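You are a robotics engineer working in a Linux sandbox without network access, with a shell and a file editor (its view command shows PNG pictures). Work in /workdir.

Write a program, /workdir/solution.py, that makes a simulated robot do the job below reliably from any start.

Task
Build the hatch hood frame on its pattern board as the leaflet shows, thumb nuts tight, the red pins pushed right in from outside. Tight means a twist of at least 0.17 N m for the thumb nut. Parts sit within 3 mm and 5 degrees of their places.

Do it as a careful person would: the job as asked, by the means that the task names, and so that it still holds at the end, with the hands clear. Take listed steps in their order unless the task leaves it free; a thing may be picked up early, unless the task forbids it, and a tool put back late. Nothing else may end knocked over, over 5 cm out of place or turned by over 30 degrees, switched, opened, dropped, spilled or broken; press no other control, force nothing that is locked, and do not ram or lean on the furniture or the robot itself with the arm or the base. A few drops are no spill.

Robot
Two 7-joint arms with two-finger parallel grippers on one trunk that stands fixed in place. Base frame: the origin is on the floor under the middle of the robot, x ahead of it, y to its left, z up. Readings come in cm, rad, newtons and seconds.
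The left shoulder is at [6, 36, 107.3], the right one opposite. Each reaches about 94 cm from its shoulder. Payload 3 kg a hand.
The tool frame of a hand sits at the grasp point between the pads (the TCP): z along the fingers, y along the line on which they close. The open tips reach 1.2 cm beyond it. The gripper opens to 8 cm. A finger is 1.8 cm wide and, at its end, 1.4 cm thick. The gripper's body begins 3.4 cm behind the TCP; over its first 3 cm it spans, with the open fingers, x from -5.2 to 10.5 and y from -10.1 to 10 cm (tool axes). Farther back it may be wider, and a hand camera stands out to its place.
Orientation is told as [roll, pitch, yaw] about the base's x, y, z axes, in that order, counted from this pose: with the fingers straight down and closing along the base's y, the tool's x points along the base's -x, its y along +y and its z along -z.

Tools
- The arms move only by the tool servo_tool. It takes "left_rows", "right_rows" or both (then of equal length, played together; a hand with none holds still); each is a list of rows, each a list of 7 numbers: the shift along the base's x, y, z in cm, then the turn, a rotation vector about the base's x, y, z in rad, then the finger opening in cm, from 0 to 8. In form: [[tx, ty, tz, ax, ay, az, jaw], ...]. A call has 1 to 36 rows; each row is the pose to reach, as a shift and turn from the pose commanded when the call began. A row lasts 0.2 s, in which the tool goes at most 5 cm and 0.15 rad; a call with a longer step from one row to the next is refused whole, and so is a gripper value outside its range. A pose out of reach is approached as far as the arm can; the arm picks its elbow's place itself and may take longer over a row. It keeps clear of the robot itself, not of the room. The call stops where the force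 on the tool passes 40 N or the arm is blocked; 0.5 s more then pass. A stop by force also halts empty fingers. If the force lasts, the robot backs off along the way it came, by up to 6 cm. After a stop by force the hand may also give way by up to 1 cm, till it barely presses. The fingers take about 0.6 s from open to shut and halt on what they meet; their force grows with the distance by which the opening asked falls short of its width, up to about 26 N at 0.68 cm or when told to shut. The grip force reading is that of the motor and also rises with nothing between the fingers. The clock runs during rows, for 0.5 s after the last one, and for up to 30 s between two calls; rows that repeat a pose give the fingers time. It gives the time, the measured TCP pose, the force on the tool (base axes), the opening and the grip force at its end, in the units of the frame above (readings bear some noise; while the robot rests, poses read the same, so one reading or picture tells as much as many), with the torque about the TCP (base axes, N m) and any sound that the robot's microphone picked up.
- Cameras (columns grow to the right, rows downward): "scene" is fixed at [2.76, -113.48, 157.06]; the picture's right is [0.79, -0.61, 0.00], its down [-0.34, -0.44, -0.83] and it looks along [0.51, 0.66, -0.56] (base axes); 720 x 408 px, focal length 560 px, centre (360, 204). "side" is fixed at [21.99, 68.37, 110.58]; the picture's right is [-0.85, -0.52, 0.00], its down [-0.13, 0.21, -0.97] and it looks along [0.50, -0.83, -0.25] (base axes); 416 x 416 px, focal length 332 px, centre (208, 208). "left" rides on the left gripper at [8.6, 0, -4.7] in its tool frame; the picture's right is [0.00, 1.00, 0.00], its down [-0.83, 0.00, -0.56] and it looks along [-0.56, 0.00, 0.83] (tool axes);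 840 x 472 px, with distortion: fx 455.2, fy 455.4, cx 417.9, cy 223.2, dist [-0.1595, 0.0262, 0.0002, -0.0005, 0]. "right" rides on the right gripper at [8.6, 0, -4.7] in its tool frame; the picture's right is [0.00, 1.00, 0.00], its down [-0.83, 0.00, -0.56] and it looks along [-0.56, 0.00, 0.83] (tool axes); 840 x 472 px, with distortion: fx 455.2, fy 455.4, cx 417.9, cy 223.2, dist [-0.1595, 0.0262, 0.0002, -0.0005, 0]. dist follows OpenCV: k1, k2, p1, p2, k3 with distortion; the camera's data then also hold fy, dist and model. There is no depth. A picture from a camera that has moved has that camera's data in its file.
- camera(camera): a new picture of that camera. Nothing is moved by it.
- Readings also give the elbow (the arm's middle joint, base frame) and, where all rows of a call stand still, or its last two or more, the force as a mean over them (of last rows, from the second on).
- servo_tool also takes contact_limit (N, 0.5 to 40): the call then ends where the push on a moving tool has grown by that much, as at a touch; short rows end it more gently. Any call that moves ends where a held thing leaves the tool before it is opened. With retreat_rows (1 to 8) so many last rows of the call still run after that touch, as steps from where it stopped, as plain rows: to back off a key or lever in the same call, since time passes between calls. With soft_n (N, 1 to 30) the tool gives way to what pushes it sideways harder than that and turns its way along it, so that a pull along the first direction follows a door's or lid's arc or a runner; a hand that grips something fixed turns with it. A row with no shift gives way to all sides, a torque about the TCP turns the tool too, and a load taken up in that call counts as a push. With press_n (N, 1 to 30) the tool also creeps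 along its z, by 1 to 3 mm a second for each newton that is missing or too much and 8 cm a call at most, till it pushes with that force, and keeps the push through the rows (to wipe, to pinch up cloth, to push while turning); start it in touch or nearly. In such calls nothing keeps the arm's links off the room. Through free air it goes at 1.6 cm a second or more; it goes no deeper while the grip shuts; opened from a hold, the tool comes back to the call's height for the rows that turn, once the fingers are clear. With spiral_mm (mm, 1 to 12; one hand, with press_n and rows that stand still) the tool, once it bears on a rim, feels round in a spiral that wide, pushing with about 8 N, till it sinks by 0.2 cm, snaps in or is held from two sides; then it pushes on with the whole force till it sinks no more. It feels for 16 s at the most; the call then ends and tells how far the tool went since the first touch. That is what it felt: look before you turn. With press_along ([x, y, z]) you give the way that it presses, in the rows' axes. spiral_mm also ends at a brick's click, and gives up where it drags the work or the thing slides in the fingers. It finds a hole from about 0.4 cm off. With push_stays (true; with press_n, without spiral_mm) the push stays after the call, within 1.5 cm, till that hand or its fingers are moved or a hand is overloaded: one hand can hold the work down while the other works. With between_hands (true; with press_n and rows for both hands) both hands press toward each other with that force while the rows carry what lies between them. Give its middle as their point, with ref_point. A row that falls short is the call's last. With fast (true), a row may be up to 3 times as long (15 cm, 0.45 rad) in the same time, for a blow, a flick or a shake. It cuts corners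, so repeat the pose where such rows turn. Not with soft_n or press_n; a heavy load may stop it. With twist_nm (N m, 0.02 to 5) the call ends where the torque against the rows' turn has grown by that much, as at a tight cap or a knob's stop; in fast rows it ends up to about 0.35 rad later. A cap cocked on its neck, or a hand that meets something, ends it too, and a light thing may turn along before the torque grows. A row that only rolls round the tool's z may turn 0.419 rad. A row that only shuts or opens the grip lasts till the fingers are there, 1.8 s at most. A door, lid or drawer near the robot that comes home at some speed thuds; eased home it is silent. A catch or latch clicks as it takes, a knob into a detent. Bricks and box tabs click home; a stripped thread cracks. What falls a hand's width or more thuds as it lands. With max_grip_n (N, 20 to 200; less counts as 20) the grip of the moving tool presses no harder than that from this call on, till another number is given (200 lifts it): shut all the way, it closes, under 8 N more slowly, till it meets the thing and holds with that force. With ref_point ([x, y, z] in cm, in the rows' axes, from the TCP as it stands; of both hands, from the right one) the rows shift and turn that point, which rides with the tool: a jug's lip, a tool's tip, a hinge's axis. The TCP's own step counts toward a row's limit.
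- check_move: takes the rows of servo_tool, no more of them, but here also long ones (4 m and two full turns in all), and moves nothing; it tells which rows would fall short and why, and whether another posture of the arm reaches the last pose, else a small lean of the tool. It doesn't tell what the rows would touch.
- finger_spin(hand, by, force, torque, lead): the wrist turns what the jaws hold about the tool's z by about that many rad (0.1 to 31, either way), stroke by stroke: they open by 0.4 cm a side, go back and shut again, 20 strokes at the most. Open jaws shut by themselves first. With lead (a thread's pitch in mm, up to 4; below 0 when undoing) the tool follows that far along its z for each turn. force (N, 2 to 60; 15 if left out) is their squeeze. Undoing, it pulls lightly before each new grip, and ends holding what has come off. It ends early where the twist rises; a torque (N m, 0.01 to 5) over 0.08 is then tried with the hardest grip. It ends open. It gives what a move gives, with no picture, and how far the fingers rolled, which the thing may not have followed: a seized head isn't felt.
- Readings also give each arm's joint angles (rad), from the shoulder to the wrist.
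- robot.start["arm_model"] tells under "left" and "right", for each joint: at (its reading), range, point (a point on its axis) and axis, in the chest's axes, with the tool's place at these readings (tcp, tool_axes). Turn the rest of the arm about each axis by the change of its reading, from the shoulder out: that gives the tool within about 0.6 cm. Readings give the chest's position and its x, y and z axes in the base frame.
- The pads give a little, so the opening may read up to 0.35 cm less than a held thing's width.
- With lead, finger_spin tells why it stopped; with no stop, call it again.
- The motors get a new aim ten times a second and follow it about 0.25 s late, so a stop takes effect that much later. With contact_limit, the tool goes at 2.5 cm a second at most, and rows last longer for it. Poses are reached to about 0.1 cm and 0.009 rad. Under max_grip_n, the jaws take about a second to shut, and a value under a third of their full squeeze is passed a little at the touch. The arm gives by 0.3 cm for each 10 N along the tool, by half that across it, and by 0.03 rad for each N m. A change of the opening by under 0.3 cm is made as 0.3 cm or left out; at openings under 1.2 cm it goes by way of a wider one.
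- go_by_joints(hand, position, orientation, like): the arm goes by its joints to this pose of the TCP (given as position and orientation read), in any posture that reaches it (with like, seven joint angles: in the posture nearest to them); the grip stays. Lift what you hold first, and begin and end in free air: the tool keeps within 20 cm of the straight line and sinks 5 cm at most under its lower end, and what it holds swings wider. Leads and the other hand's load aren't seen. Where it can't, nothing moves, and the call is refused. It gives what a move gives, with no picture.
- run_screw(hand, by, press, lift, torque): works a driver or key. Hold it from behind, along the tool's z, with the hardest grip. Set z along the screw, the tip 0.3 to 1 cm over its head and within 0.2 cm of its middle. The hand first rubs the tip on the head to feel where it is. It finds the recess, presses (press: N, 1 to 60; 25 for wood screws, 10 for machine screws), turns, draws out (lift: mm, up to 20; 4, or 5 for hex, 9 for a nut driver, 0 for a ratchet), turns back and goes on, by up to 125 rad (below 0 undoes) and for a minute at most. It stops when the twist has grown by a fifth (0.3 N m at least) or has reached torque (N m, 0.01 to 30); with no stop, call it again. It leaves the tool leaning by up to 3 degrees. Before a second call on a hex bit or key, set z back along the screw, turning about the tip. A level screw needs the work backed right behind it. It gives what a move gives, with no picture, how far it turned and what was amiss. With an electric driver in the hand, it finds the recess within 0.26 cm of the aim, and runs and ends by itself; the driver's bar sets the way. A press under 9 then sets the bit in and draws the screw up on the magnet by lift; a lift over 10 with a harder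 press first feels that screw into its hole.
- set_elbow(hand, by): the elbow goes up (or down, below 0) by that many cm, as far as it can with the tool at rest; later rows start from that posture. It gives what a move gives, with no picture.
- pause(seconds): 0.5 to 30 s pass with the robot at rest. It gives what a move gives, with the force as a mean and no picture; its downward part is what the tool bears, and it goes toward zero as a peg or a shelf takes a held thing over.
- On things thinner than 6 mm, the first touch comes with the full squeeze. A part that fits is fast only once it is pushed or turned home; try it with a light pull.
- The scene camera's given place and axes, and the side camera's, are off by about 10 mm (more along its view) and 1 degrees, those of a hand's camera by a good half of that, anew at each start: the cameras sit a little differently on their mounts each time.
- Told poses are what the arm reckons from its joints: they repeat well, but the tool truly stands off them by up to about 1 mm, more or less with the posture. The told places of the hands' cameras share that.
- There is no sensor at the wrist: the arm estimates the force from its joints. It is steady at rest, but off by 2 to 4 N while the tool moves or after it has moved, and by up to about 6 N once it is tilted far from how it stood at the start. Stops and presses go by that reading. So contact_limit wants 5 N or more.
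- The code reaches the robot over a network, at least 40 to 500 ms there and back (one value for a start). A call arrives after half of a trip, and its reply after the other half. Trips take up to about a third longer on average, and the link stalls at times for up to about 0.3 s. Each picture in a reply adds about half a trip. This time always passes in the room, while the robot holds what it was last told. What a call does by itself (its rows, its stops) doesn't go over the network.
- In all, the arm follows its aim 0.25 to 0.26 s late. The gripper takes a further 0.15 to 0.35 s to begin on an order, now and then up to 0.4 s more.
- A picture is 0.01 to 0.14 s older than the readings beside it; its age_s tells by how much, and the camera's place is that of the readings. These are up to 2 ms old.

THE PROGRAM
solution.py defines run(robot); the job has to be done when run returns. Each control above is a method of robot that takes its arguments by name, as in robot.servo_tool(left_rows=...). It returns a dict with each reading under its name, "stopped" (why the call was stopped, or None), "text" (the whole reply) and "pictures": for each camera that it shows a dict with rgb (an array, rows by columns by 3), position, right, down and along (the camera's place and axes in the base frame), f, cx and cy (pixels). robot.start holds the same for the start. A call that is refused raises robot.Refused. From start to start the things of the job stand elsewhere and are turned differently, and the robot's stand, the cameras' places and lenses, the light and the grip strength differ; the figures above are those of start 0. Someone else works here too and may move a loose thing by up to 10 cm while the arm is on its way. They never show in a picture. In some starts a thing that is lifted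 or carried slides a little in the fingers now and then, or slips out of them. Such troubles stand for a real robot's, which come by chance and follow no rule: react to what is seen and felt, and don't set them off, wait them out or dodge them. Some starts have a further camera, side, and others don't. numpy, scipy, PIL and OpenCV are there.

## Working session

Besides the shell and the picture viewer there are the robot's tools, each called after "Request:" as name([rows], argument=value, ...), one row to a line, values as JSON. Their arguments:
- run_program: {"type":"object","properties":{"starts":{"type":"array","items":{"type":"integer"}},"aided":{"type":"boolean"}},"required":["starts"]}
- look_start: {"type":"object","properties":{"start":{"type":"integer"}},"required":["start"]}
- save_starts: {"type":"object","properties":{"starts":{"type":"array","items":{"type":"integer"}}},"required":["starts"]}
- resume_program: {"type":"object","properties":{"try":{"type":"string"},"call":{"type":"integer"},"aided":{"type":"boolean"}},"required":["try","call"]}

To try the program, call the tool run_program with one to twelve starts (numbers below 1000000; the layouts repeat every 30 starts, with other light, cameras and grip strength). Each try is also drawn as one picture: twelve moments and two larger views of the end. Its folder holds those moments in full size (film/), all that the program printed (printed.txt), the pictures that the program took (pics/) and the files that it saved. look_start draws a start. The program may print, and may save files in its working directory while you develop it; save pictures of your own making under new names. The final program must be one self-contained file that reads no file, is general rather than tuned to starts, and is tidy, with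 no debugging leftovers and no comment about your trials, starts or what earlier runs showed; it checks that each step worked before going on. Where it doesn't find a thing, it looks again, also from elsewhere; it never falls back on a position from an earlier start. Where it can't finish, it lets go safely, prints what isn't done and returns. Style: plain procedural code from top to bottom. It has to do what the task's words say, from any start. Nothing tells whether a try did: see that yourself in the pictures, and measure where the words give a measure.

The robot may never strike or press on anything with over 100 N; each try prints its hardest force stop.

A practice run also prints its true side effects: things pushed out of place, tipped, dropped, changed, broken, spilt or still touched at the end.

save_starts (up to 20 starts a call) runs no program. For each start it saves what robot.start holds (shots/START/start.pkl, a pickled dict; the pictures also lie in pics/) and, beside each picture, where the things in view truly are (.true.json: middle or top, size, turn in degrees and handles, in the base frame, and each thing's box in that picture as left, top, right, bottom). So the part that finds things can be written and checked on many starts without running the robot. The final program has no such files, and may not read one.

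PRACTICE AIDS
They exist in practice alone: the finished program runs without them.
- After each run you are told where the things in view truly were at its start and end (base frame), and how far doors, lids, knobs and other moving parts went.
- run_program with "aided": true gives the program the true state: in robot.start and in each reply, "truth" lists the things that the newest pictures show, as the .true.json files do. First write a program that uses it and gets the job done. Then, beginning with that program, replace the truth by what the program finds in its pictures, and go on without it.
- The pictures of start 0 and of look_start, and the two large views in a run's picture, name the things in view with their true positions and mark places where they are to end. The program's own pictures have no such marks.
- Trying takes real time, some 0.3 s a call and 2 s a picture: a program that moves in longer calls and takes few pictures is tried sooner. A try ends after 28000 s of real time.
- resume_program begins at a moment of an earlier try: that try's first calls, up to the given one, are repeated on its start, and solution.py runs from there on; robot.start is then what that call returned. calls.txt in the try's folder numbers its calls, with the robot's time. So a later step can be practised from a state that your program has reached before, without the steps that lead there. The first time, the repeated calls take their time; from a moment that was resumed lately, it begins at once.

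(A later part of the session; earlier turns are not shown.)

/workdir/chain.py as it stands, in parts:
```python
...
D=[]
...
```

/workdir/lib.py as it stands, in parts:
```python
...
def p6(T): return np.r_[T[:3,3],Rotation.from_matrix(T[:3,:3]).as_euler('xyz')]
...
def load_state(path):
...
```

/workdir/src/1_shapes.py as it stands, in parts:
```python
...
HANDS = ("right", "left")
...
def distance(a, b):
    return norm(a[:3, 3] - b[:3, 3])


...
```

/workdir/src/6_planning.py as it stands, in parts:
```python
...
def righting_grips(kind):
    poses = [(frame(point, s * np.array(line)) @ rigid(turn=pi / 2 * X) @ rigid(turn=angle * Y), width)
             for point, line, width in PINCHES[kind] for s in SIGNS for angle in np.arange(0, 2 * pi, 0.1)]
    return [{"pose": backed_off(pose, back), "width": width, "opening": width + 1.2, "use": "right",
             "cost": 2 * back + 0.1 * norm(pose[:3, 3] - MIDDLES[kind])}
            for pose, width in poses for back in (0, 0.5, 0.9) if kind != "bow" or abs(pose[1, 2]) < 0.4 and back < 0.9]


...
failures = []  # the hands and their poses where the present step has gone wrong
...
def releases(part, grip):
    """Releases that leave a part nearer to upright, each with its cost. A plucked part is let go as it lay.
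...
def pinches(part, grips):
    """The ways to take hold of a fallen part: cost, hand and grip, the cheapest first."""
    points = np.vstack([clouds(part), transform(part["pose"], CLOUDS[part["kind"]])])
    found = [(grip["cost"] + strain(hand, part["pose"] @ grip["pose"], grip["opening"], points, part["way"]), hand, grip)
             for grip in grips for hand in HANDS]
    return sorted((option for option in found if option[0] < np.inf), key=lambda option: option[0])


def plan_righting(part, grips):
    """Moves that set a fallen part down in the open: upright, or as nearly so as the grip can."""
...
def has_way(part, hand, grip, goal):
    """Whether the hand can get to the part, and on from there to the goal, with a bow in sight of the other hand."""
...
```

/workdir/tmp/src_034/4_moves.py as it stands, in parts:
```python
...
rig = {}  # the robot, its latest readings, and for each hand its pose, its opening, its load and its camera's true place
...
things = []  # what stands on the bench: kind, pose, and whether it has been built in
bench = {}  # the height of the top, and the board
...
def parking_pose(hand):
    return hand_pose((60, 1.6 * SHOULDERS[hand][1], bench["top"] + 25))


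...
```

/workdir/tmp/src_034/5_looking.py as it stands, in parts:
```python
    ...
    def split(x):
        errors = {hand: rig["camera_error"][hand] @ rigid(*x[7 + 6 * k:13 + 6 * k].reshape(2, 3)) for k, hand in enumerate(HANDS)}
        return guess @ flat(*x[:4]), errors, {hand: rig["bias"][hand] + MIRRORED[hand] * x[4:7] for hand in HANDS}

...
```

```bash
cd /workdir && kill 4816 4817 2>/dev/null; pkill -f chain.py; sleep 1; pkill -f chain.py; cat src/8_handling.py src/9_job.py
```

```text
# ---------------------------------------------------------------- taking and fitting parts

def anchor(view, about, left_out=None):
    """Corrects the place of a view's camera by where it sees the board and what is built on it, and notes by how much."""
    expected, built = rigid(rig["bias"][view["hand"]]), [thing for thing in things if thing["built"] and thing is not left_out]
    body = join(*[placed(thing["pose"], SHAPES[thing["kind"]]) for thing in built])
    body["edges"] = body["edges"][norm(body["edges"][:, :3] - about, axis=1) < 19]
    blockers = grown(solids_near(rigid(about), *built), 0.4)
    seen, quality, count = fit_pose(body, [view], expected, [0.1, 0.1, 0.1, 0.004, 0.004, 0.004], blockers, rigid(about))
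    note("anchor", view["hand"], quality, count, transform(seen, about) - about, turn_between(np.eye(4), seen))
    seen = seen if quality > 0.25 else expected
    view.update(eye=inv(seen) @ view["eye"], drift=transform(seen, about) - about)
    return view


def measure(part, views, axes, spread, wide_spread):
    """Refines the pose of a part, if the views show it there. A pose farther off has to fit clearly better."""
    kind, blockers = part["kind"], solids_near(part["pose"], part)
    near, far = (fit_pose(SHAPES[kind], views, part["pose"], s, blockers, axes) for s in (spread, wide_spread))
    pose, quality, count = far if far[1] > near[1] + (0.06 if far[2] > 0.5 * near[2] else 0.3) and far[2] > 30 else near
    note("measure", kind, quality, count, p6(inv(part["pose"]) @ pose), "near %.2f far %.2f" % (near[1], far[1]), "colour %.2f" % colour_share(kind, views, pose, blockers))
    if quality < LEAST_QUALITY[kind] or count < 20:
        return False
    part["pose"] = pose
    return True


def sees_resting(part, hand, grip):
    """Measures a loose part from the hand that is about to take it, or has just let it go."""
    kind, pose = part["kind"], part["pose"]
    spread = resting_spread(kind) if tilt_of(pose) < 0.01 else np.array([0.2, 0.2, 0.1, *[0.1 / RADII[kind]] * 3])
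    seen = measure(part, [look(hand)], level_axes(pose, (pose @ grip["pose"])[:3, 3]), spread, spread * (4, 4, 1, 1, 1, 4))
    part["pose"] = rested(kind, part["pose"])
    return seen


def misfit(part, pose):
    """The shift and turn that take a part to the pose, without the turn about its own axis that a round part is free to have."""
    shift, free = pose[:3, 3] - part["pose"][:3, 3], {"nut": 2, "pin": 0}.get(part["kind"])
    return shift, turn_between(part["pose"], pose) if free is None else cross(part["pose"][:3, free], pose[:3, free])


def sits_at(part, pose, slack=1.0):
    shift, turn = misfit(part, pose)
    return np.abs(shift).max() < 0.25 * slack and norm(turn) < 0.07 * slack


def holding(hand, grip):
    width = float(reading(hand, "finger_gap"))
    return width > 0.3 if grip["use"] in ("drag", "pluck") else -0.45 < width - grip["width"] < 0.3


def let_go(hand, grip):
    """Opens the fingers and draws them back."""
    part, rig["held"][hand] = rig["held"][hand], None
    if part:
        part["pose"] = tool(hand) @ part["in_hand"]
    set_fingers(hand, grip["opening"])
    move(hand, backed_off(tool(hand)), step=1.5)


def feel_toward(hand, target, force, step=0.5):
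    """Moves until the hand meets something that pushes back, and eases off. Returns how far it stayed short of the target."""
    start, length, reached = tool(hand), max(distance(tool(hand), target), 0.01), 0.0
    while True:
        stopped = move(hand, target, step=step, contact_limit=force)
        before, reached = reached, (read_pose(hand) - start)[:3, 3] @ unit((target - start)[:3, 3])
        there = between_poses(start, target, reached / length)
        rig["pose"][hand] = there if stopped else target
        note("feel", bool(stopped), length - reached, reading(hand, "wrist_force"))
        if not stopped or reached < before + 0.1:
            break
    if not stopped and length - reached > 0.2:
        move(hand, there)
    return length - reached


def take(part, hand, grip):
    """Grips a part where it is seen to be, and lifts it unless it is to slide."""
    kind, expected = part["kind"], part["pose"] @ grip["pose"]
    rig["opening"][hand] = grip["opening"]
    travel(hand, backed_off(expected))
    if not sees_resting(part, hand, grip):
        raise Trouble(f"the {kind} is not where it was")
    target = part["pose"] @ grip["pose"]
    if distance(target, expected) > 0.5 and strain(hand, target, grip["opening"], obstacles(hand), part["way"]) == np.inf:
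        raise Trouble(f"the {kind} has moved")
    move(hand, backed_off(target, 3.5))
    if feel_toward(hand, target, 12, 1.0) > 0.3:
        move(hand, backed_off(target))
        raise Trouble(f"something is in the way to the {kind}")
    set_fingers(hand, 0.0, max_grip_n=200)
    note("shut", reading(hand, "finger_gap"), reading(hand, "grasp_force"), reading(hand, "wrist_force"))
    if not holding(hand, grip):
        let_go(hand, grip)
        raise Trouble(f"the fingers missed the {kind}")
    way, rig["held"][hand] = part["way"], part
    part.update(in_hand=inv(grip["pose"]), grip=grip, taken_from=part["pose"], way=LIFTS.get(kind, 2.3) * Z)
    if grip["use"] not in SLIDING and (move(hand, shifted(target, way), step=1.0) or not holding(hand, grip)):
        raise Trouble(f"the {kind} did not come up")


def put_down(part, hand, grip, pose):
    """Slides or carries the held part to a resting place. If it has turned in the fingers, being set down may turn it back."""
    kind, target = part["kind"], pose @ inv(part["in_hand"])
    if grip["use"] in SLIDING:
        feel_toward(hand, target, 15)
    else:
        if not reachable(hand, target) or room(hand, target, grip["opening"], clouds(part)) < -0.1:
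            target = pose @ grip["pose"]
        sag = max(0.0, lowest(solids_of(kind, pose)) - lowest(solids_of(kind, target @ part["in_hand"])))
        travel(hand, shifted(target, part["way"] + sag * Z))
        tips = lowest(robot_solids(hand, target, grip["opening"])[:6]) - lowest(solids_of(kind, pose))
        feel_toward(hand, shifted(target, -np.clip(tips - 0.1, 0, 0.2) * Z), 8)
    let_go(hand, grip)


def empty(hand):
    """Puts back what a hand still holds after a mishap, or failing that lowers it till it touches and lets go."""
    part = rig["held"][hand]
    if part and holding(hand, part["grip"]) and part["grip"]["use"] not in SLIDING:
        try:
            park(OTHER[hand])
            put_down(part, hand, part["grip"], part["taken_from"])
        except Trouble as trouble:
            print(f"The {part['kind']} can't be put back: {trouble}.")
    if rig["held"][hand]:
        if reading(hand, "finger_gap") > 0.3:
            height = lowest(solids_of(part["kind"], tool(hand) @ part["in_hand"])) - bench["top"]
            feel_toward(hand, shifted(tool(hand), -height * Z), 8, 1.0)
        let_go(hand, part["grip"])


def sees_held(part, hand, grip, afresh):
    """Finds where the held part is against the assembly, by the hand's own camera, by that of the other hand, or by both."""
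    kind, viewer = part["kind"], OTHER[hand] if grip["use"] == "watched" else hand
    catch_up(hand)
    part["pose"], views = tool(hand) @ part["in_hand"], []
    for _ in range(2 if afresh and viewer != hand else 0):
        spots = transform(part["pose"], MATING_SPOTS[kind])
        views += filter(None, [observe(viewer, spots, (16, 22, 28, 34, 40), views, -0.3, part)])
    views = views or [look(viewer)]
    if kind == "mount" and viewer != hand:
        views.append(look(hand))
    views = [anchor(view, part["pose"][:3, 3]) for view in views]
    size = 0.2 if afresh else 0.07
    spread = [size] * 3 + ([size / 12] * 3 if kind == "bow" else [0.02, 0.04, 0.02])
    wide_spread = [0.5, size, 0.5, spread[3], 0.12, spread[5]]
    seen = holding(hand, grip) and measure(part, views, inv(part["in_hand"]), spread, wide_spread)
    part["in_hand"] = inv(tool(hand)) @ part["pose"]
    return seen


def measure_held(part, hand, grip, afresh):
    if not sees_held(part, hand, grip, afresh) and not sees_held(part, hand, grip, True):
        raise Trouble(f"the {part['kind']} has slipped")


def align(part, hand, grip, target, way):
    """Corrects and looks until the held part is at the target. Each correction ends along the way in, which takes up the arm's play."""
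    extent = {"pad": STUD_X, "batten": 11, "bow": STUD_Y}.get(part["kind"], 3)
    for attempt in range(6):
        shift, turn = misfit(part, target)
        note("align", shift, turn)
        if norm(cross(shift, unit(way))) + extent * abs(turn @ unit(way)) < 0.05 + 0.01 * attempt and norm(turn) < 0.02 and norm(shift) < 0.15:
            return
        gain = 1.0 if attempt < 2 or norm(shift) > 0.2 else 0.6
        aim = shifted(turned(tool(hand), gain * turn, part["pose"][:3, 3]), gain * shift)
        if not reachable(hand, shifted(aim, -way), -0.4) or room(hand, shifted(aim, -way), grip["width"], clouds(part)) < -0.35:
            raise Trouble(f"the {part['kind']} can't be fitted as it is held")
        crowded = room(hand, shifted(aim, -way), grip["width"], obstacles(hand, part)) < -1.5
        if crowded:
            park(OTHER[hand])
        move(hand, shifted(aim, 0.4 * unit(way)), aim, step=0.6)
        measure_held(part, hand, grip, crowded)


def lean_in(hand, bow, out):
    """Starts a bow in its forks with one foot first, and sweeps that foot outward till it leans on the wall of its fork.

    From there the other foot finds its fork even if the two stand a little too near together.
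    """
    start, feet = tool(hand), bow["pose"][:3, 3]
    for tilt, aside, down in ((0.035, -0.25, 0.0), (0.0, 0.45, 0.92), (0.0, 0.05, 1.35)):
        if move(hand, shifted(turned(start, tilt * cross(Z, out), feet), aside * out - down * Z), step=0.08, contact_limit=10):
            break


def push_home(part, hand, goal, attempt):
    """Pushes the held part in, and feels round for the hole in later attempts. Returns how far it stayed short."""
    kind, inward = part["kind"], -unit(goal["way"])
    start, (shift, turn) = tool(hand), misfit(part, goal["pose"])
    bottom = shifted(turned(start, turn / 2, part["pose"][:3, 3]), shift + 0.15 * inward)
    if kind == "bow" and attempt:
        lean_in(hand, part, (-1) ** attempt * goal["pose"][:3, 1])
    left = feel_toward(hand, bottom, 10, 0.4) - 0.15
    if 0.3 < left < (1.4 if kind == "bow" else 9 * attempt):
        play(hand, [tool(hand)] * 3, press_n=10, spiral_mm=3, press_along=inward.tolist())
        rig["pose"][hand] = read_pose(hand)
        left = (shift - (tool(hand) - start)[:3, 3]) @ inward
        note("spiral", left)
    if kind == "pin" and left < 1.5:
        left = feel_toward(hand, shifted(tool(hand), (left + 1.0) * inward), 30, 0.2) - 1.0
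    note("pushed", left)
    return left


def fit_in(part, hand, grip, goal):
    """Takes the held part to its goal, puts it in and lets go."""
    kind, way = part["kind"], goal["way"]
    hover = shifted(goal["pose"], way)
    if "aside" in goal:
        travel(hand, within_reach(hand, shifted(hover, goal["aside"]) @ inv(part["in_hand"])))
        measure_held(part, hand, grip, True)
    travel(hand, within_reach(hand, shifted(hover, 1.5 * Z) @ inv(part["in_hand"])))
    measure_held(part, hand, grip, True)
    for attempt in range(5):
        align(part, hand, grip, hover, way)
        start = tool(hand)
        left = push_home(part, hand, goal, attempt)
        if not holding(hand, grip):
            raise Trouble(f"the {kind} has slipped")
        if left < 0.3 and (not sees_held(part, hand, grip, False) or sits_at(part, goal["pose"], 2 if kind in ("nut", "pin") else 1.2)):
            note("seated", *misfit(part, goal["pose"]))
            let_go(hand, grip)
            return
        note("not seated", left, *misfit(part, goal["pose"]))
        move(hand, shifted(tool(hand), (start - tool(hand))[:3, 3] @ unit(way) * unit(way)), step=0.6)
        measure_held(part, hand, grip, True)
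    raise Trouble(f"the {kind} did not go in")


# ---------------------------------------------------------------- thumb nuts

TIGHT, NUT_OPENING = 0.17, 3.1


def strokes(nut):
    """The longest clockwise sweep round the nut that a hand can make, leaning no more than it has to. Returns the hand and its poses."""
    points = clouds(nut)
    options = []
    for hand, pitch in itertools.product(HANDS, (0, 0.25, -0.25, 0.35, -0.35, 0.45, -0.45)):
        sweep = []
        for yaw in np.arange(2 * pi, -2 * pi, -0.13):
            pose = rigid(nut["pose"][:3, 3]) @ grip((0, 0, 2.35), 0, "fit", yaw, pitch, tips=False)["pose"]
            if reachable(hand, pose, 0.3) and abs(posture(hand, pose)[1][2, 1]) < 0.45 and room(hand, pose, NUT_OPENING, points) > 0.05:
                sweep = sweep[-23 if pitch else -36:] + [pose]
                options.append((len(sweep) * (1 if pitch else 2) - 8 * abs(pitch) - 0.05 * posture(hand, pose)[2], hand, sweep))
            else:
                sweep = []
    _, hand, sweep = max(options, key=lambda option: option[0], default=(0, None, []))
    if len(sweep) < 6:
        raise Trouble("there is no room to turn the nut")
    return hand, sweep


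def swing(hand, poses):
    """Turns the hand round a nut through the poses, and faster where it only has to roll."""
    upright = poses[0][2, 2] < -0.999
    if play(hand, poses[::3] + poses[-1:] * 2, fast=True) if upright else play(hand, poses):
        set_fingers(hand, NUT_OPENING)
        move(hand, backed_off(tool(hand)))
        raise Trouble("the hand was stopped while it turned the nut")


def stroke(hand, poses, probing):
    """Grips the nut, turns it and lets go. Returns the gaps and twists that were read near the end, or all along if probing."""
    gaps, twists = [set_fingers(hand, 0.0, max_grip_n=30)], []
    for phase in np.split(np.array(poses), np.arange(2 if probing else len(poses) - 4, len(poses), 2)):
        swing(hand, list(phase))
        gaps.append(float(reading(hand, "finger_gap")))
        twists.append(float(reading(hand, "ft_torque")[2]))
    note("stroke", gaps, twists, reading(hand, "wrist_force"), reading(hand, "grasp_force"))
    set_fingers(hand, NUT_OPENING)
    return gaps, twists


def tighten(nut):
    """Turns a nut till the grip slips over its lobes, which takes about twice the twist asked for. Returns the hand.

    The twist is checked against what the arm felt while the nut ran free.
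    """
    hand, sweep = strokes(nut)
    note("strokes", hand, len(sweep), *yaw_and_lean(hand, sweep[0]), *yaw_and_lean(hand, sweep[-1]))
    middle, slips, free, hardest = len(sweep) // 2, 0, [0.0], -np.inf
    park(OTHER[hand])
    rig["opening"][hand] = NUT_OPENING
    travel(hand, backed_off(sweep[middle]))
    drift = anchor(look(hand), nut["pose"][:3, 3])["drift"]
    sweep = [shifted(pose, drift) for pose in sweep]
    if feel_toward(hand, sweep[middle], 12, 1.0) > 0.3:
        move(hand, backed_off(sweep[middle]))
        raise Trouble("the fingers did not get round the nut")
    poses, probing = sweep[:middle + 1], False
    for _ in range(int(60 / (0.13 * len(sweep))) + 10):
        swing(hand, poses[::-1])
        poses = sweep[:12] if probing else sweep
        gaps, twists = stroke(hand, poses, probing)
        slips += any(later > earlier + 0.05 for earlier, later in itertools.combinations(gaps, 2))
        probing = slips > 0 or np.ptp(gaps) > 0.08
        if slips:
            hardest = max(hardest, *twists)
        elif not probing:
            free += twists
        if slips >= 2 and hardest - np.median(free) >= TIGHT:
            move(hand, backed_off(tool(hand)))
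            return hand
    move(hand, backed_off(tool(hand)))
    raise Trouble("the nut did not come tight")


# ---------------------------------------------------------------- the job

PLACES = [(1, 1), (1, -1), (-1, 1), (-1, -1)]
STEPS = ([("pad", 0, -1), ("pad", 0, 1)] + [(kind, *place) for kind in ("mount", "nut") for place in PLACES]
         + [("bow", 1, 0), ("bow", -1, 0)] + [("pin", *place) for place in PLACES] + [("batten", 0, sy) for sy in (1, 0, -1)])


def built(kind, near):
    """The built part of this kind that is nearest to a place on the board."""
    return min((thing for thing in things if thing["kind"] == kind and thing["built"]),
               key=lambda thing: norm(thing["pose"][:3, 3] - transform(bench["board"], near)))


def fork_of(pose):
    return transform(pose, (FORK_OFFSET, 0, PLATE_THICKNESS))


def mount_pose(sx, sy, leeway):
    """A mount's pose that shares the misfit between the stud and the pad's peg.

    As far as the leeway allows, its fork is a bow's width from the one opposite.
    """
    stud = (sx * STUD_X, sy * STUD_Y, PAD_THICKNESS)
    on_stud = bench["board"] @ flat(*stud, (sx < 0) * pi)
    peg = min(transform(inv(on_stud) @ built("pad", stud)["pose"], [(s * 8.3, 0, PAD_THICKNESS) for s in SIGNS]) - 2.5 * X, key=norm)
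    forks = [fork_of(inv(on_stud) @ thing["pose"]) for thing in things if thing["kind"] == "mount" and thing["built"]]
    fork = np.clip(sum(y - 2 * STUD_Y * np.sign(y) for x, y, _ in forks if x > 0 and abs(y) > STUD_Y), -leeway, leeway)
    share = 2.5 / FORK_OFFSET
    hole = (peg[1] - share * fork) / (2 - share)
    return on_stud @ flat(peg[0] / 2, hole, 0, (fork - hole) / FORK_OFFSET)


def goals_for(kind, sx, sy):
    """The poses in which a part may fill its place, by the parts that it sits on, and the way out from there."""
    board, stud = bench["board"], (sx * STUD_X, sy * STUD_Y, PAD_THICKNESS)
    if kind == "pad":
        return [{"pose": board @ flat(0, sy * STUD_Y, 0, yaw), "way": 3.5 * Z, "aside": (0, -4.5 * sy, 1.5)} for yaw in (0, pi)]
    if kind == "mount":
        return [{"pose": mount_pose(sx, sy, 0.06), "way": 2.3 * Z}]
    if kind == "nut":
        return [{"pose": board @ rigid(stud) @ rigid(1.3 * Z), "way": 1.0 * Z}]
    if kind == "bow":
        left, right = (fork_of(built("mount", (sx * STUD_X, s * STUD_Y, 0))["pose"]) for s in SIGNS)
        return [{"pose": frame((left + right) / 2, Z, s * (left - right)), "way": 3.3 * Z} for s in SIGNS]
    if kind == "pin":
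        side = sx * sy
        pose = built("mount", stud)["pose"] @ flat(FORK_OFFSET, side * FORK_HALF_WIDTH, PIN_HEIGHT, -side * pi / 2)
        return [{"pose": pose @ rigid(turn=roll * X), "way": -2.9 * pose[:3, 0]} for roll in np.arange(-7, 8) / 10]
    pegs = []
    for s in SIGNS:
        bow = built("bow", (s * 11, 0, 0))["pose"]
        x, y, _ = transform(bow, (0, sy * PEG_SPACING * np.sign(bow[:3, 1] @ board[:3, 1]), BOW_HEIGHT + 1))
        pegs.append(np.array([x, y, board[2, 3] + PAD_THICKNESS + PLATE_THICKNESS + BOW_HEIGHT + 1]))
    return [{"pose": frame(np.mean(pegs, 0), Z, s * cross(Z, pegs[0] - pegs[1])), "way": 2 * Z} for s in SIGNS]


def best_move(moves):
    """The cheapest move for which there is a way, or None."""
    return next((option[1:] for option in sorted(moves, key=lambda option: option[0])[:25] if has_way(*option[1:])), None)


def choose(parts, goals):
    """The next move: straight to a goal, else to a resting place, else to right a fallen part. The hand's own camera comes first."""
    for uses, relay in itertools.product((["fit"], ["fit", "watched"]), (False, True)):
        if choice := best_move([option for part in parts for option in plan(part, goals, uses, resting_places(part) if relay else ())]):
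            return choice
    fallen = [part for part in parts if tilt_of(part["pose"]) > 0.01]
    return (best_move([option for part in fallen for option in plan_righting(part, righting_grips(part["kind"]))])
            or best_move([option for part in fallen if part["kind"] == "bow" for option in plan_propping(part)]))


def next_move(loose, handled, goals):
    """A part that has been handled is kept to, as it may lie in the way.

    With no move left, failed ones are tried again, or room is made, or a part is got out of its corner.
    """
    choice = choose([part for part in loose if part is handled], goals) or choose(loose, goals)
    if not choice and len(failures) > 2:
        del failures[:-2]
        return next_move(loose, handled, goals)
    for planner in (plan_clearing, plan_plucking, plan_pushing) if len(failures) < 2 else (plan_clearing, plan_pushing, plan_plucking):
        choice = choice or best_move([option for part in loose for option in planner(part)])
    return choice


def check_built(part, viewer, pose):
    """Measures a part that has been let go, and counts it as built if it sits at the pose."""
    kind, about, views = part["kind"], pose[:3, 3], [look(viewer)]
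    if kind == "bow":
        park(OTHER[viewer])
        spots = transform(pose, [(0, s * 9, z) for s in SIGNS for z in (3, 16)])
        views += filter(None, [observe(viewer, spots, (25, 31, 37), views, 0.3, part)])
    if kind in ("nut", "pin"):
        part["pose"] = pose
    spread = np.array([0.1, 0.1, 0.05, 0.03 if kind == "pin" else 0.005, 0.005, 0.02])
    seen = measure(part, [anchor(view, about) for view in views], np.eye(4), spread, spread * (4, 4, 10, 6, 6, 3))
    note("built", kind, seen, *misfit(part, pose))
    show_truth(kind)
    if not seen or not sits_at(part, pose):
        raise Trouble(f"the {kind} does not sit right")
    if kind in ("pad", "mount"):
        offset = inv(pose) @ part["pose"]
        part["pose"] = pose @ flat(*offset[:2, 3], 0, yaw_of(offset))
    elif kind != "bow":
        part["pose"] = pose
    part["built"] = True


def true_up(sx, sy):
    """Sets a mount right by its fork before it is clamped, unless the fork stands well enough for the bow. The second of a pair has to match the first."""
    mount, tolerance = built("mount", (sx * STUD_X, sy * STUD_Y, 0)), 0.13 if sy > 0 else 0.055
    pose = mount_pose(sx, sy, 0.0 if sy > 0 else 0.2)
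    pairs = [(hand, k) for hand in HANDS for k, grip in enumerate(GRIPS["mount"]) if grip["use"] in ("fit", "watched")]
    costs = usable_grips("mount", {"pose": pose, "way": 0.5 * Z}, pairs, clouds(mount))
    if not costs:
        raise Trouble("there is no room to take hold of the fork")
    hand, k = min(costs, key=costs.get)
    grip, correction = GRIPS["mount"][k], np.zeros(3)
    park(OTHER[hand])
    rig["opening"][hand] = grip["opening"]
    travel(hand, backed_off(pose @ grip["pose"]))
    for attempt in range(6):
        view = anchor(look(hand), pose[:3, 3], mount)
        if not measure(mount, [view], rigid(FORK_OFFSET * X), [0.05, 0.08, 0, 0, 0, 0.02], [0.1, 0.3, 0, 0, 0, 0.06]):
            raise Trouble("the mount was not seen")
        error = (fork_of(pose) - fork_of(mount["pose"])) @ pose[:3, 1]
        note("fork", sx, sy, hand, error, p6(inv(pose) @ mount["pose"]))
        if abs(error) < tolerance:
            return
        correction += 0.7 * error * pose[:3, 1] if attempt else view["drift"]
        if feel_toward(hand, shifted(pose @ grip["pose"], correction), 12, 1.0) < 0.3:
            set_fingers(hand, 0.0, max_grip_n=200)
        let_go(hand, grip)
    raise Trouble("the fork does not stay where it is set")


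def finish(part, viewer, goal):
    """Tightens a part that has been put in if it is a nut, and checks it."""
    pose = goal["pose"]
    if part["kind"] == "nut":
        pose = part["pose"] = shifted(pose, -0.8 * Z)
        viewer = tighten(part)
    check_built(part, viewer, pose)


def carry_out(part, hand, grip, goal):
    """Takes a part to its goal, or to a stop on the way there."""
    part["hints"] = [part["pose"], goal["pose"]]
    park(OTHER[hand])
    take(part, hand, grip)
    if "final" in goal:
        fit_in(part, hand, grip, goal)
        finish(part, OTHER[hand] if part["kind"] == "bow" else hand, goal)
    else:
        put_down(part, hand, grip, goal["pose"])
        if grip["use"] in ("right", "pluck", "push") or not sees_resting(part, hand, grip):
            find_again(part)


def recover(part, goal, may_stay):
    """After a mishap, frees the hands and finds the part. If it is at its final place after all, it is finished there."""
    for hand in HANDS:
        empty(hand)
    viewer = find_again(part)
    (shift, turn), way = misfit(part, goal["pose"]), unit(goal["way"])
    if "final" in goal and norm(cross(shift, way)) < 0.45 and norm(turn) < 0.2 and -2.2 < shift @ way < 1.2:
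        if part["kind"] == "nut" or may_stay and abs(shift @ way) < 0.35:
            finish(part, viewer, goal)
        elif part["kind"] == "pin":
            part.update(pose=shifted(goal["pose"], -(shift @ way) * way), way=goal["way"])


def tolerate(action, *arguments):
    """Does something without which the rest can still go on."""
    try:
        action(*arguments)
    except Trouble as trouble:
        print(f"Going on, although {trouble}.")
        note("TROUBLE tolerated", trouble)


def build(kind, sx, sy):
    """Fills one place of the frame."""
    loose = [thing for thing in things if thing["kind"] == kind and not thing["built"]]
    goals, part, mishaps = [{**goal, "final": True} for goal in goals_for(kind, sx, sy)], None, 0
    failures.clear()
    for _ in range(20):
        try:
            if mishaps:
                recover(part, target, mishaps == 1)
                mishaps = 0
            elif choice := next_move(loose, part, goals):
                part, hand, grip, target = choice
                poses = [place["pose"] @ grip["pose"] for place in (part, target)]
                if kind == "nut" and "final" in target:
                    tolerate(true_up, sx, sy)
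                note("=====plan", kind, sx, sy, hand, grip["use"], p6(grip["pose"]), "from", p6(part["pose"]), "to", p6(target["pose"]), "final" in target)
                carry_out(part, hand, grip, target)
            else:
                break
        except Trouble as trouble:
            print(f"Trying again, as {trouble}.")
            note("TROUBLE", trouble)
            show_truth(kind)
            save_state("t%d" % rig["readings"]["time_s"])
            if not mishaps:
                failures.append((hand, min(poses, key=lambda pose: distance(pose, tool(hand)))))
            mishaps += 1
        if part["built"]:
            return
        if mishaps > 3:
            break
    raise Trouble(f"no way was found to fit a {kind}")


def withdraw():
    """Sets down what is held and takes the hands clear."""
    for action, hand in itertools.product((empty, park), HANDS):
        tolerate(action, hand)


def run(robot):
    rig.update(robot=robot, readings=dict(robot.start), view={}, opening=dict.fromkeys(HANDS, 8.0),
               held=dict.fromkeys(HANDS), camera_error=dict.fromkeys(HANDS, np.eye(4)),
               bias=dict.fromkeys(HANDS, np.zeros(3)), camera_offsets={hand: [] for hand in HANDS})
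    rig["pose"] = {hand: read_pose(hand) for hand in HANDS}
    things.clear()
    done = 0
    try:
        survey()
        save_state("s0")
        for step in STEPS:
            build(*step)
            done += 1
            save_state("s%d" % done)
        print("The frame is built.")
    except Exception as error:
        note("CRASH", __import__("traceback").format_exc())
        save_state("crash")
        left = [kind for kind, _, _ in STEPS[done:]]
        print(f"Stopped, as {error}. Not fitted:", ", ".join(f"{left.count(kind)} x {kind}" for kind in dict.fromkeys(left)))
    if things:
        withdraw()
```

```bash
cd /workdir && cat chain.py; echo -----; cat exp/chaos2.py; echo -----; cat exp/full.py; echo ----; cat build.py
```

```text
from drop import *
import lib
D=[]
with open('tmp/drops.pkl','rb') as f:
    while True:
        try: D.append(pickle.load(f))
        except EOFError: break
def chain(i,limit=7):
    st,k,pose,res=D[i]; load_state(st); n=int(st.split('/s')[-1]); failures.clear(); part=things[k]; part['pose']=pose
    rig['pose']={h:parking_pose(h) for h in HANDS}
    goals=[{**g,'final':1} for g in goals_for(*STEPS[n])]; t=time.time(); o='%d %s %s %s:'%(i,st,part['kind'],p6(inv(bench['board'])@pose).round(1))
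    for step in range(limit):
        c=next_move([part],part,goals)
        if not c: o+=' NONE'; break
        p,h,g,goal=c
        if 'final' in goal: o+=' done'; break
        new=goal['pose']
        if g['use'] in('right','pluck'): new=tidied(p['kind'],drop(p,shifted(new,0.02*Z),np.zeros(3),np.zeros(3)))
        p['pose']=new; q=p6(inv(bench['board'])@new)
        o+=' %s%s/%s(%.0f,%.0f,t%.1f)'%('' if p is part else p['kind']+'-',g['use'],h[0],q[0],q[1],tilt_of(new))
    print(o,'%.0fs'%(time.time()-t),flush=True)
if __name__=='__main__':
    if sys.argv[1][0].isdigit(): I=map(int,sys.argv[1:])
    else: I=[i for i,d in enumerate(D) if d[3] in sys.argv[2].split(',') and STEPS[int(d[0].split('/s')[-1])][0]==sys.argv[1]]
    for i in I: chain(i)
-----
# practice only: drops held parts at a random moment of their carry, and sometimes forces the last-resort moves
_play=play; _follow=follow_route; _CH={'armed':False,'due':0,'rng':None,'force':None}
def follow_route(hand,goal):
    held=rig['held'][hand]
    _CH['armed']=bool(held) and _CH['due']>0 and held['grip']['use'] not in('right','pluck') and distance(tool(hand),goal)>6 and held['kind']==_CH['kind']
    try: _follow(hand,goal)
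    finally: _CH['armed']=False
def play(hand,poses,**options):
    if not _CH['armed']: return _play(hand,poses,**options)
    _CH['armed']=False; held=rig['held'][hand]; w=float(reading(hand,'finger_gap'))
    ok=[i for i,p in enumerate(poses) if i>2 and p[0,3]>57+0.4*max(0,p[2,3]-82)]
    if not ok: return _play(hand,poses,**options)
    _CH['due']-=1; k=int(_CH['rng'].choice(ok))
    if k>30: _play(hand,poses[:k-30]); poses=poses[k-30:]; k=30
    start=tool(hand)
    rows=[[*(p[:3,3]-start[:3,3]),*turn_between(start,p),0.0 if i<k-3 else min(8,w+0.5)] for i,p in enumerate(poses[:k+1])]
    command('servo_tool',**{hand+'_rows':np.round(rows,4).tolist()}); rig['pose'][hand]=read_pose(hand)
    command('pause',seconds=1); set_fingers(hand,0.0); note('CHAOS drop',held['kind'],k,reading(hand,'position'))
    u=_CH['rng'].random(); _CH['force']=plan_pushing if u<0.25 else plan_plucking if u<0.4 else None
    return True
_next_move=next_move
def next_move(loose,handled,goals):
    f,_CH['force']=_CH['force'],None
    if rig['readings']['time_s']>4300 or _time.process_time()>2200: raise RuntimeError('out of practice time')
    return (f and handled and best_move(f(handled))) or _next_move(loose,handled,goals)
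_build=build
def build(kind,sx,sy):
    if _CH['rng'] is None:
        _CH['rng']=np.random.default_rng(int(abs(bench['board'][0,3])*1e6)%100000); _CH['group']=_CH['rng'].integers(2)
        note('CHAOS group',_CH['group'])
    plan_={'nut':0.8,'mount':0.3,'batten':0.25} if _CH['group'] else {'pin':1.2,'mount':0.3,'batten':0.35}
    if kind=='nut' and not _CH['group']: return
    _CH['due']=int(plan_.get(kind,0)+_CH['rng'].random()); _CH['kind']=kind
    _build(kind,sx,sy)
def dev_run(robot):
    real_run(robot)
-----
def dev_run(robot):
    real_run(robot)
----
import sys,glob,base64,re,pickle
src=''.join(open(f).read() for f in sorted(glob.glob('/workdir/src/[0-9]*.py')))
args=sys.argv[1:]
if args:
    state=[a for a in args if a.endswith('.pkl')]
    src=src.replace('def run(robot):','def real_run(robot):')+open('/workdir/devkit.py').read()+''.join(open(f).read() for f in args if f.endswith('.py'))
    if state:
        src+='_STATE=%r\n'%base64.b64encode(open(state[0],'rb').read()); print('resume at call',pickle.load(open(state[0],'rb'))[3:])
else:
    src=re.sub(r'(?m)^ *(note|save_state|show_truth)\(.*\n','',src)
open('/workdir/solution.py','w').write(src)
compile(src,'solution.py','exec'); print(len(src.splitlines()),'lines')
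```

```bash
cd /workdir && ps aux | grep -v grep | grep python | head; cat drop.py; ls tmp/mc_*; cat tmp/mc_*.txt | tail -30
```

```text
from lib import *
import mujoco,time,sys
def geoms(sol,extra=''):
    o=''
    for at,half,rnd in sol:
        q=Rotation.from_matrix(at[:3,:3]).as_quat()[[3,0,1,2]]
        size=(half[[0,2]] if rnd else half)/100
        o+='<geom type="%s" size="%s" pos="%s" quat="%s" %s/>'%('cylinder' if rnd else 'box',' '.join(map(str,size)),' '.join(map(str,at[:3,3]/100)),' '.join(map(str,q)),extra)
    return o
def body_solids(kind):
    S=SHAPES[kind]['solids']
    if kind=='pin':
        S=S[:2]+[(rigid(((a+b)/2,0,0),(k*pi/4,0,0)),np.array([(b-a)/2,0.739,0.306]),False) for a,b in ((-0.31,0),(-2.55,-1.0)) for k in range(4)]
    return S
def drop(part,pose,vel,spin):
    kind=part['kind']; q=Rotation.from_matrix(pose[:3,:3]).as_quat()[[3,0,1,2]]
    fixed=[s for t in things if t is not part for s in solids_of(t['kind'],t['pose'])]
    xml='<mujoco><option timestep="0.001"/><default><geom solref="0.006 0.5" friction="0.6 0.002 0.0002" condim="%d"/></default><worldbody><geom type="plane" size="2 2 1" pos="0 0 %f"/>%s<body pos="%s" quat="%s"><freejoint/>%s</body></worldbody></mujoco>'%(6 if kind=='nut' else 3,bench['top']/100,geoms(fixed),' '.join(map(str,pose[:3,3]/100)),' '.join(map(str,q)),geoms(body_solids(kind),'density="2000"'))
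    m=mujoco.MjModel.from_xml_string(xml); d=mujoco.MjData(m); d.qvel[:3]=vel/100; d.qvel[3:]=spin
    for _ in range(2500): mujoco.mj_step(m,d)
    return rigid(d.qpos[:3]*100,Rotation.from_quat(d.qpos[[4,5,6,3]]).as_rotvec())
def carry(part,hand,grip,goal):
    start=shifted(part['pose']@grip['pose'],part['way']); end=within_reach(hand,shifted(goal['pose'],goal['way']+1.5*Z)@grip['pose'])
    rig['pose']={h:parking_pose(h) for h in HANDS}
    c=route(hand,start,end,grip['width'],clouds(part),solids_of(part['kind'],inv(grip['pose'])),low=part['kind'] in LOW)
    P=[start]
    for t in c or []:
        if not np.allclose(P[-1],t): P+=between(hand,P[-1],t,1.0,0.12)
    return [p@inv(grip['pose']) for p in P]
LOW=('nut',)
if __name__=='__main__':
    kinds=sys.argv[1].split(','); rng=np.random.default_rng(int(sys.argv[2])); N=int(sys.argv[3]); LOW=sys.argv[4].split(',') if len(sys.argv)>4 else LOW
    states=[f[5:-4] for f in sorted(glob.glob('runs/034_*/s[0-9]*.pkl')) if int(f.split('/s')[-1][:-4])<19 and STEPS[int(f.split('/s')[-1][:-4])][0] in kinds]
    for it in range(N):
        st=states[rng.integers(len(states))]; load_state(st); n=int(st.split('/s')[-1]); failures.clear()
        loose=[t for t in things if t['kind']==STEPS[n][0] and not t['built']]; goals=[{**g,'final':1} for g in goals_for(*STEPS[n])]
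        ch=next_move(loose,None,goals)
        if not ch or ch[2]['use']=='drag': continue
        part=ch[0]; P=carry(*ch); home=part['pose']
        if len(P)<4: continue
        for rep in range(4):
            k=rng.integers(1,len(P)-1); v=unit((P[k+1]-P[k])[:3,3])*10
            pose=drop(part,P[k],v+rng.normal(0,4,3),rng.normal(0,4 if RADII[part['kind']]<6 else 1,3))
            part['pose']=tidied(part['kind'],pose); failures.clear(); t=time.time()
            c=next_move([part],part,goals)
            res='NONE' if not c else ('clear' if c[0] is not part else c[2]['use']+('!' if 'final' in c[3] else ''))
            print(st,part['kind'],'h %.1f'%(P[k][2,3]-74),'at',p6(inv(bench['board'])@part['pose']).round(2),res,'%.0fs'%(time.time()-t),flush=True)
            with open('tmp/drops.pkl','ab') as f: pickle.dump((st,[t is part for t in things].index(True),part['pose'],res),f)
            part['pose']=home
tmp/mc_mount.txt
tmp/mc_nut.txt
tmp/mc_pin.txt
034_start39/s13 pin h 4.2 at [-18.3  -20.85  -0.46   0.     0.    -1.55] shift 7s
034_start39/s13 pin h 3.0 at [-19.96 -14.2   -0.46   0.     0.    -1.51] shift 4s
034_start41/s12 pin h 4.4 at [-24.58  23.13  -0.46   0.     0.     0.79] fit! 3s
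034_start41/s12 pin h 9.1 at [-22.83  24.44  -0.46   0.     0.     0.61] fit! 2s
034_start41/s12 pin h 4.4 at [-24.02  23.93  -0.46   0.     0.     0.41] fit! 2s
034_start41/s12 pin h 19.4 at [-27.52  -8.32  -0.46   0.     0.    -0.08] fit! 3s
034_start47/s13 pin h 6.0 at [-20.81 -25.41  -0.46   0.     0.     0.83] fit! 1s
034_start47/s13 pin h 6.0 at [-10.64 -23.8    0.4    0.     0.11   1.  ] fit! 1s
034_start47/s13 pin h 6.0 at [-18.82 -25.08  -0.46   0.     0.     0.63] shift 7s
034_start47/s13 pin h 6.0 at [-11.34 -22.94   0.1    0.    -0.23   0.78] NONE 17s
034_start47/s14 pin h 11.7 at [-18.4   16.26  -0.46   0.     0.    -0.81] fit! 1s
034_start47/s14 pin h 3.0 at [-19.91 -12.62  -0.46   0.     0.    -1.39] fit! 1s
034_start47/s14 pin h 10.6 at [-27.8  -11.46   1.37  -1.4   -1.57   0.  ] right 4s
034_start47/s14 pin h 8.9 at [-18.49  17.7   -0.46   0.     0.    -2.34] shift 5s
034_start39/s14 pin h 19.2 at [-21.51 -35.99  -0.46   0.     0.     2.09] fit! 2s
034_start39/s14 pin h 19.2 at [-18.16 -25.48  -0.46   0.     0.    -3.04] shift 9s
034_start39/s14 pin h 5.9 at [-16.41  -1.92  -0.46   0.     0.    -0.92] fit! 1s
034_start39/s14 pin h 19.2 at [-24.8  -23.    -0.46   0.     0.    -2.09] fit! 2s
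034_start50/s14 pin h 4.3 at [-20.08 -17.92  -0.46   0.     0.     0.31] fit! 1s
034_start50/s14 pin h 4.3 at [-23.74 -17.19  -0.46   0.     0.     0.53] fit! 1s
034_start50/s14 pin h 4.3 at [-23.9  -16.56  -0.46   0.     0.     0.26] fit! 2s
034_start50/s14 pin h 4.3 at [-25.48 -16.42  -0.46   0.     0.    -0.11] fit! 1s
034_start50/s12 pin h 3.1 at [-15.28 -27.86  -0.46   0.     0.     1.73] shift 7s
034_start50/s12 pin h 4.3 at [-23.4   22.52  -0.46   0.     0.     1.12] fit! 2s
034_start50/s12 pin h 19.3 at [-22.83  16.41  -0.46   0.     0.    -0.16] shift 7s
034_start50/s12 pin h 19.3 at [-32.55   4.76  -0.46   0.     0.    -2.69] fit! 2s
034_start50/s13 pin h 6.1 at [-11.61 -25.56  -0.46   0.     0.     1.69] clear 17s
034_start50/s13 pin h 3.1 at [-16.83 -26.59  -0.46   0.     0.     1.4 ] fit! 1s
034_start50/s13 pin h 3.1 at [-19.54 -26.79  -0.46   0.     0.     1.07] fit! 1s
034_start50/s13 pin h 3.1 at [-20.06 -23.38  -0.46   0.     0.     0.99] fit! 1s
```

```bash
cd /workdir && export OMP_NUM_THREADS=1 OPENBLAS_NUM_THREADS=1 && cat > t70.py <<'E'
from chain import *
i=int(sys.argv[1])
st,k,pose,res=D[i]; load_state(st); n=int(st.split('/s')[-1]); failures.clear(); part=things[k]; part['pose']=pose
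rig['pose']={h:parking_pose(h) for h in HANDS}
print(p6(pose),p6(bench['board']))
for t in things:
    if distance(t['pose'],pose)<16: print(t['kind'],t['built'],p6(inv(bench['board'])@t['pose']).round(1))
t=time.time()
P=pinches(part,righting_grips('nut')); print(len(P),time.time()-t)
R=[(c,h,g,r) for c,h,g in P for r in releases(part,g)]; print(len(R))
print(sorted(set(round(np.arccos(-(pose@g['pose'])[2,2]),2) for c,h,g in P)))
for c,h,g,r in R[:10]: print(round(c,1),h,p6(pose@g['pose']).round(2),r[0],r[2])
M=plan_righting(part,righting_grips('nut')); print(len(M))
for m in sorted(M,key=lambda m:m[0])[:25]: print(round(m[0],1),m[2],has_way(*m[1:]))
E
timeout 500 python -W ignore t70.py 104; timeout 200 python -W ignore t70.py 130
```

```text
[58.676 -6.908 75.879 -3.142 -0.     2.99 ] [ 75.833 -10.946  75.179   0.      0.     -0.001]
mount True [-5.8 13.   1.2  0.   0.   3.1]
pin False [-18.2  -4.4  -0.5   0.    0.   -1.7]
nut False [-19.7   8.4  -1.2   0.    0.    0. ]
nut False [-20.4  16.1  -1.2   0.    0.    0. ]
nut False [-17.2   4.    0.7  -3.1  -0.    3. ]
43 3.0832772254943848
0
[np.float64(0.01), np.float64(0.03), np.float64(0.07), np.float64(0.09), np.float64(0.11), np.float64(0.13), np.float64(0.17)]
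0
[58.175 -6.834 75.92  -3.141 -0.012  1.553] [ 75.789 -11.105  75.206   0.      0.     -0.001]
mount True [-5.8 13.1  1.2  0.   0.  -3.1]
pin False [-19.7  -4.9  -0.5   0.    0.   -1.7]
nut False [-19.5  16.2  -1.2   0.    0.    0. ]
nut False [-17.6   4.3   0.7  -3.1  -0.    1.6]
28 3.172711133956909
0
[np.float64(0.02), np.float64(0.03), np.float64(0.04), np.float64(0.06), np.float64(0.07), np.float64(0.08), np.float64(0.09), np.float64(0.11), np.float64(0.12), np.float64(0.13), np.float64(0.14), np.float64(0.16), np.float64(0.18)]
0
```

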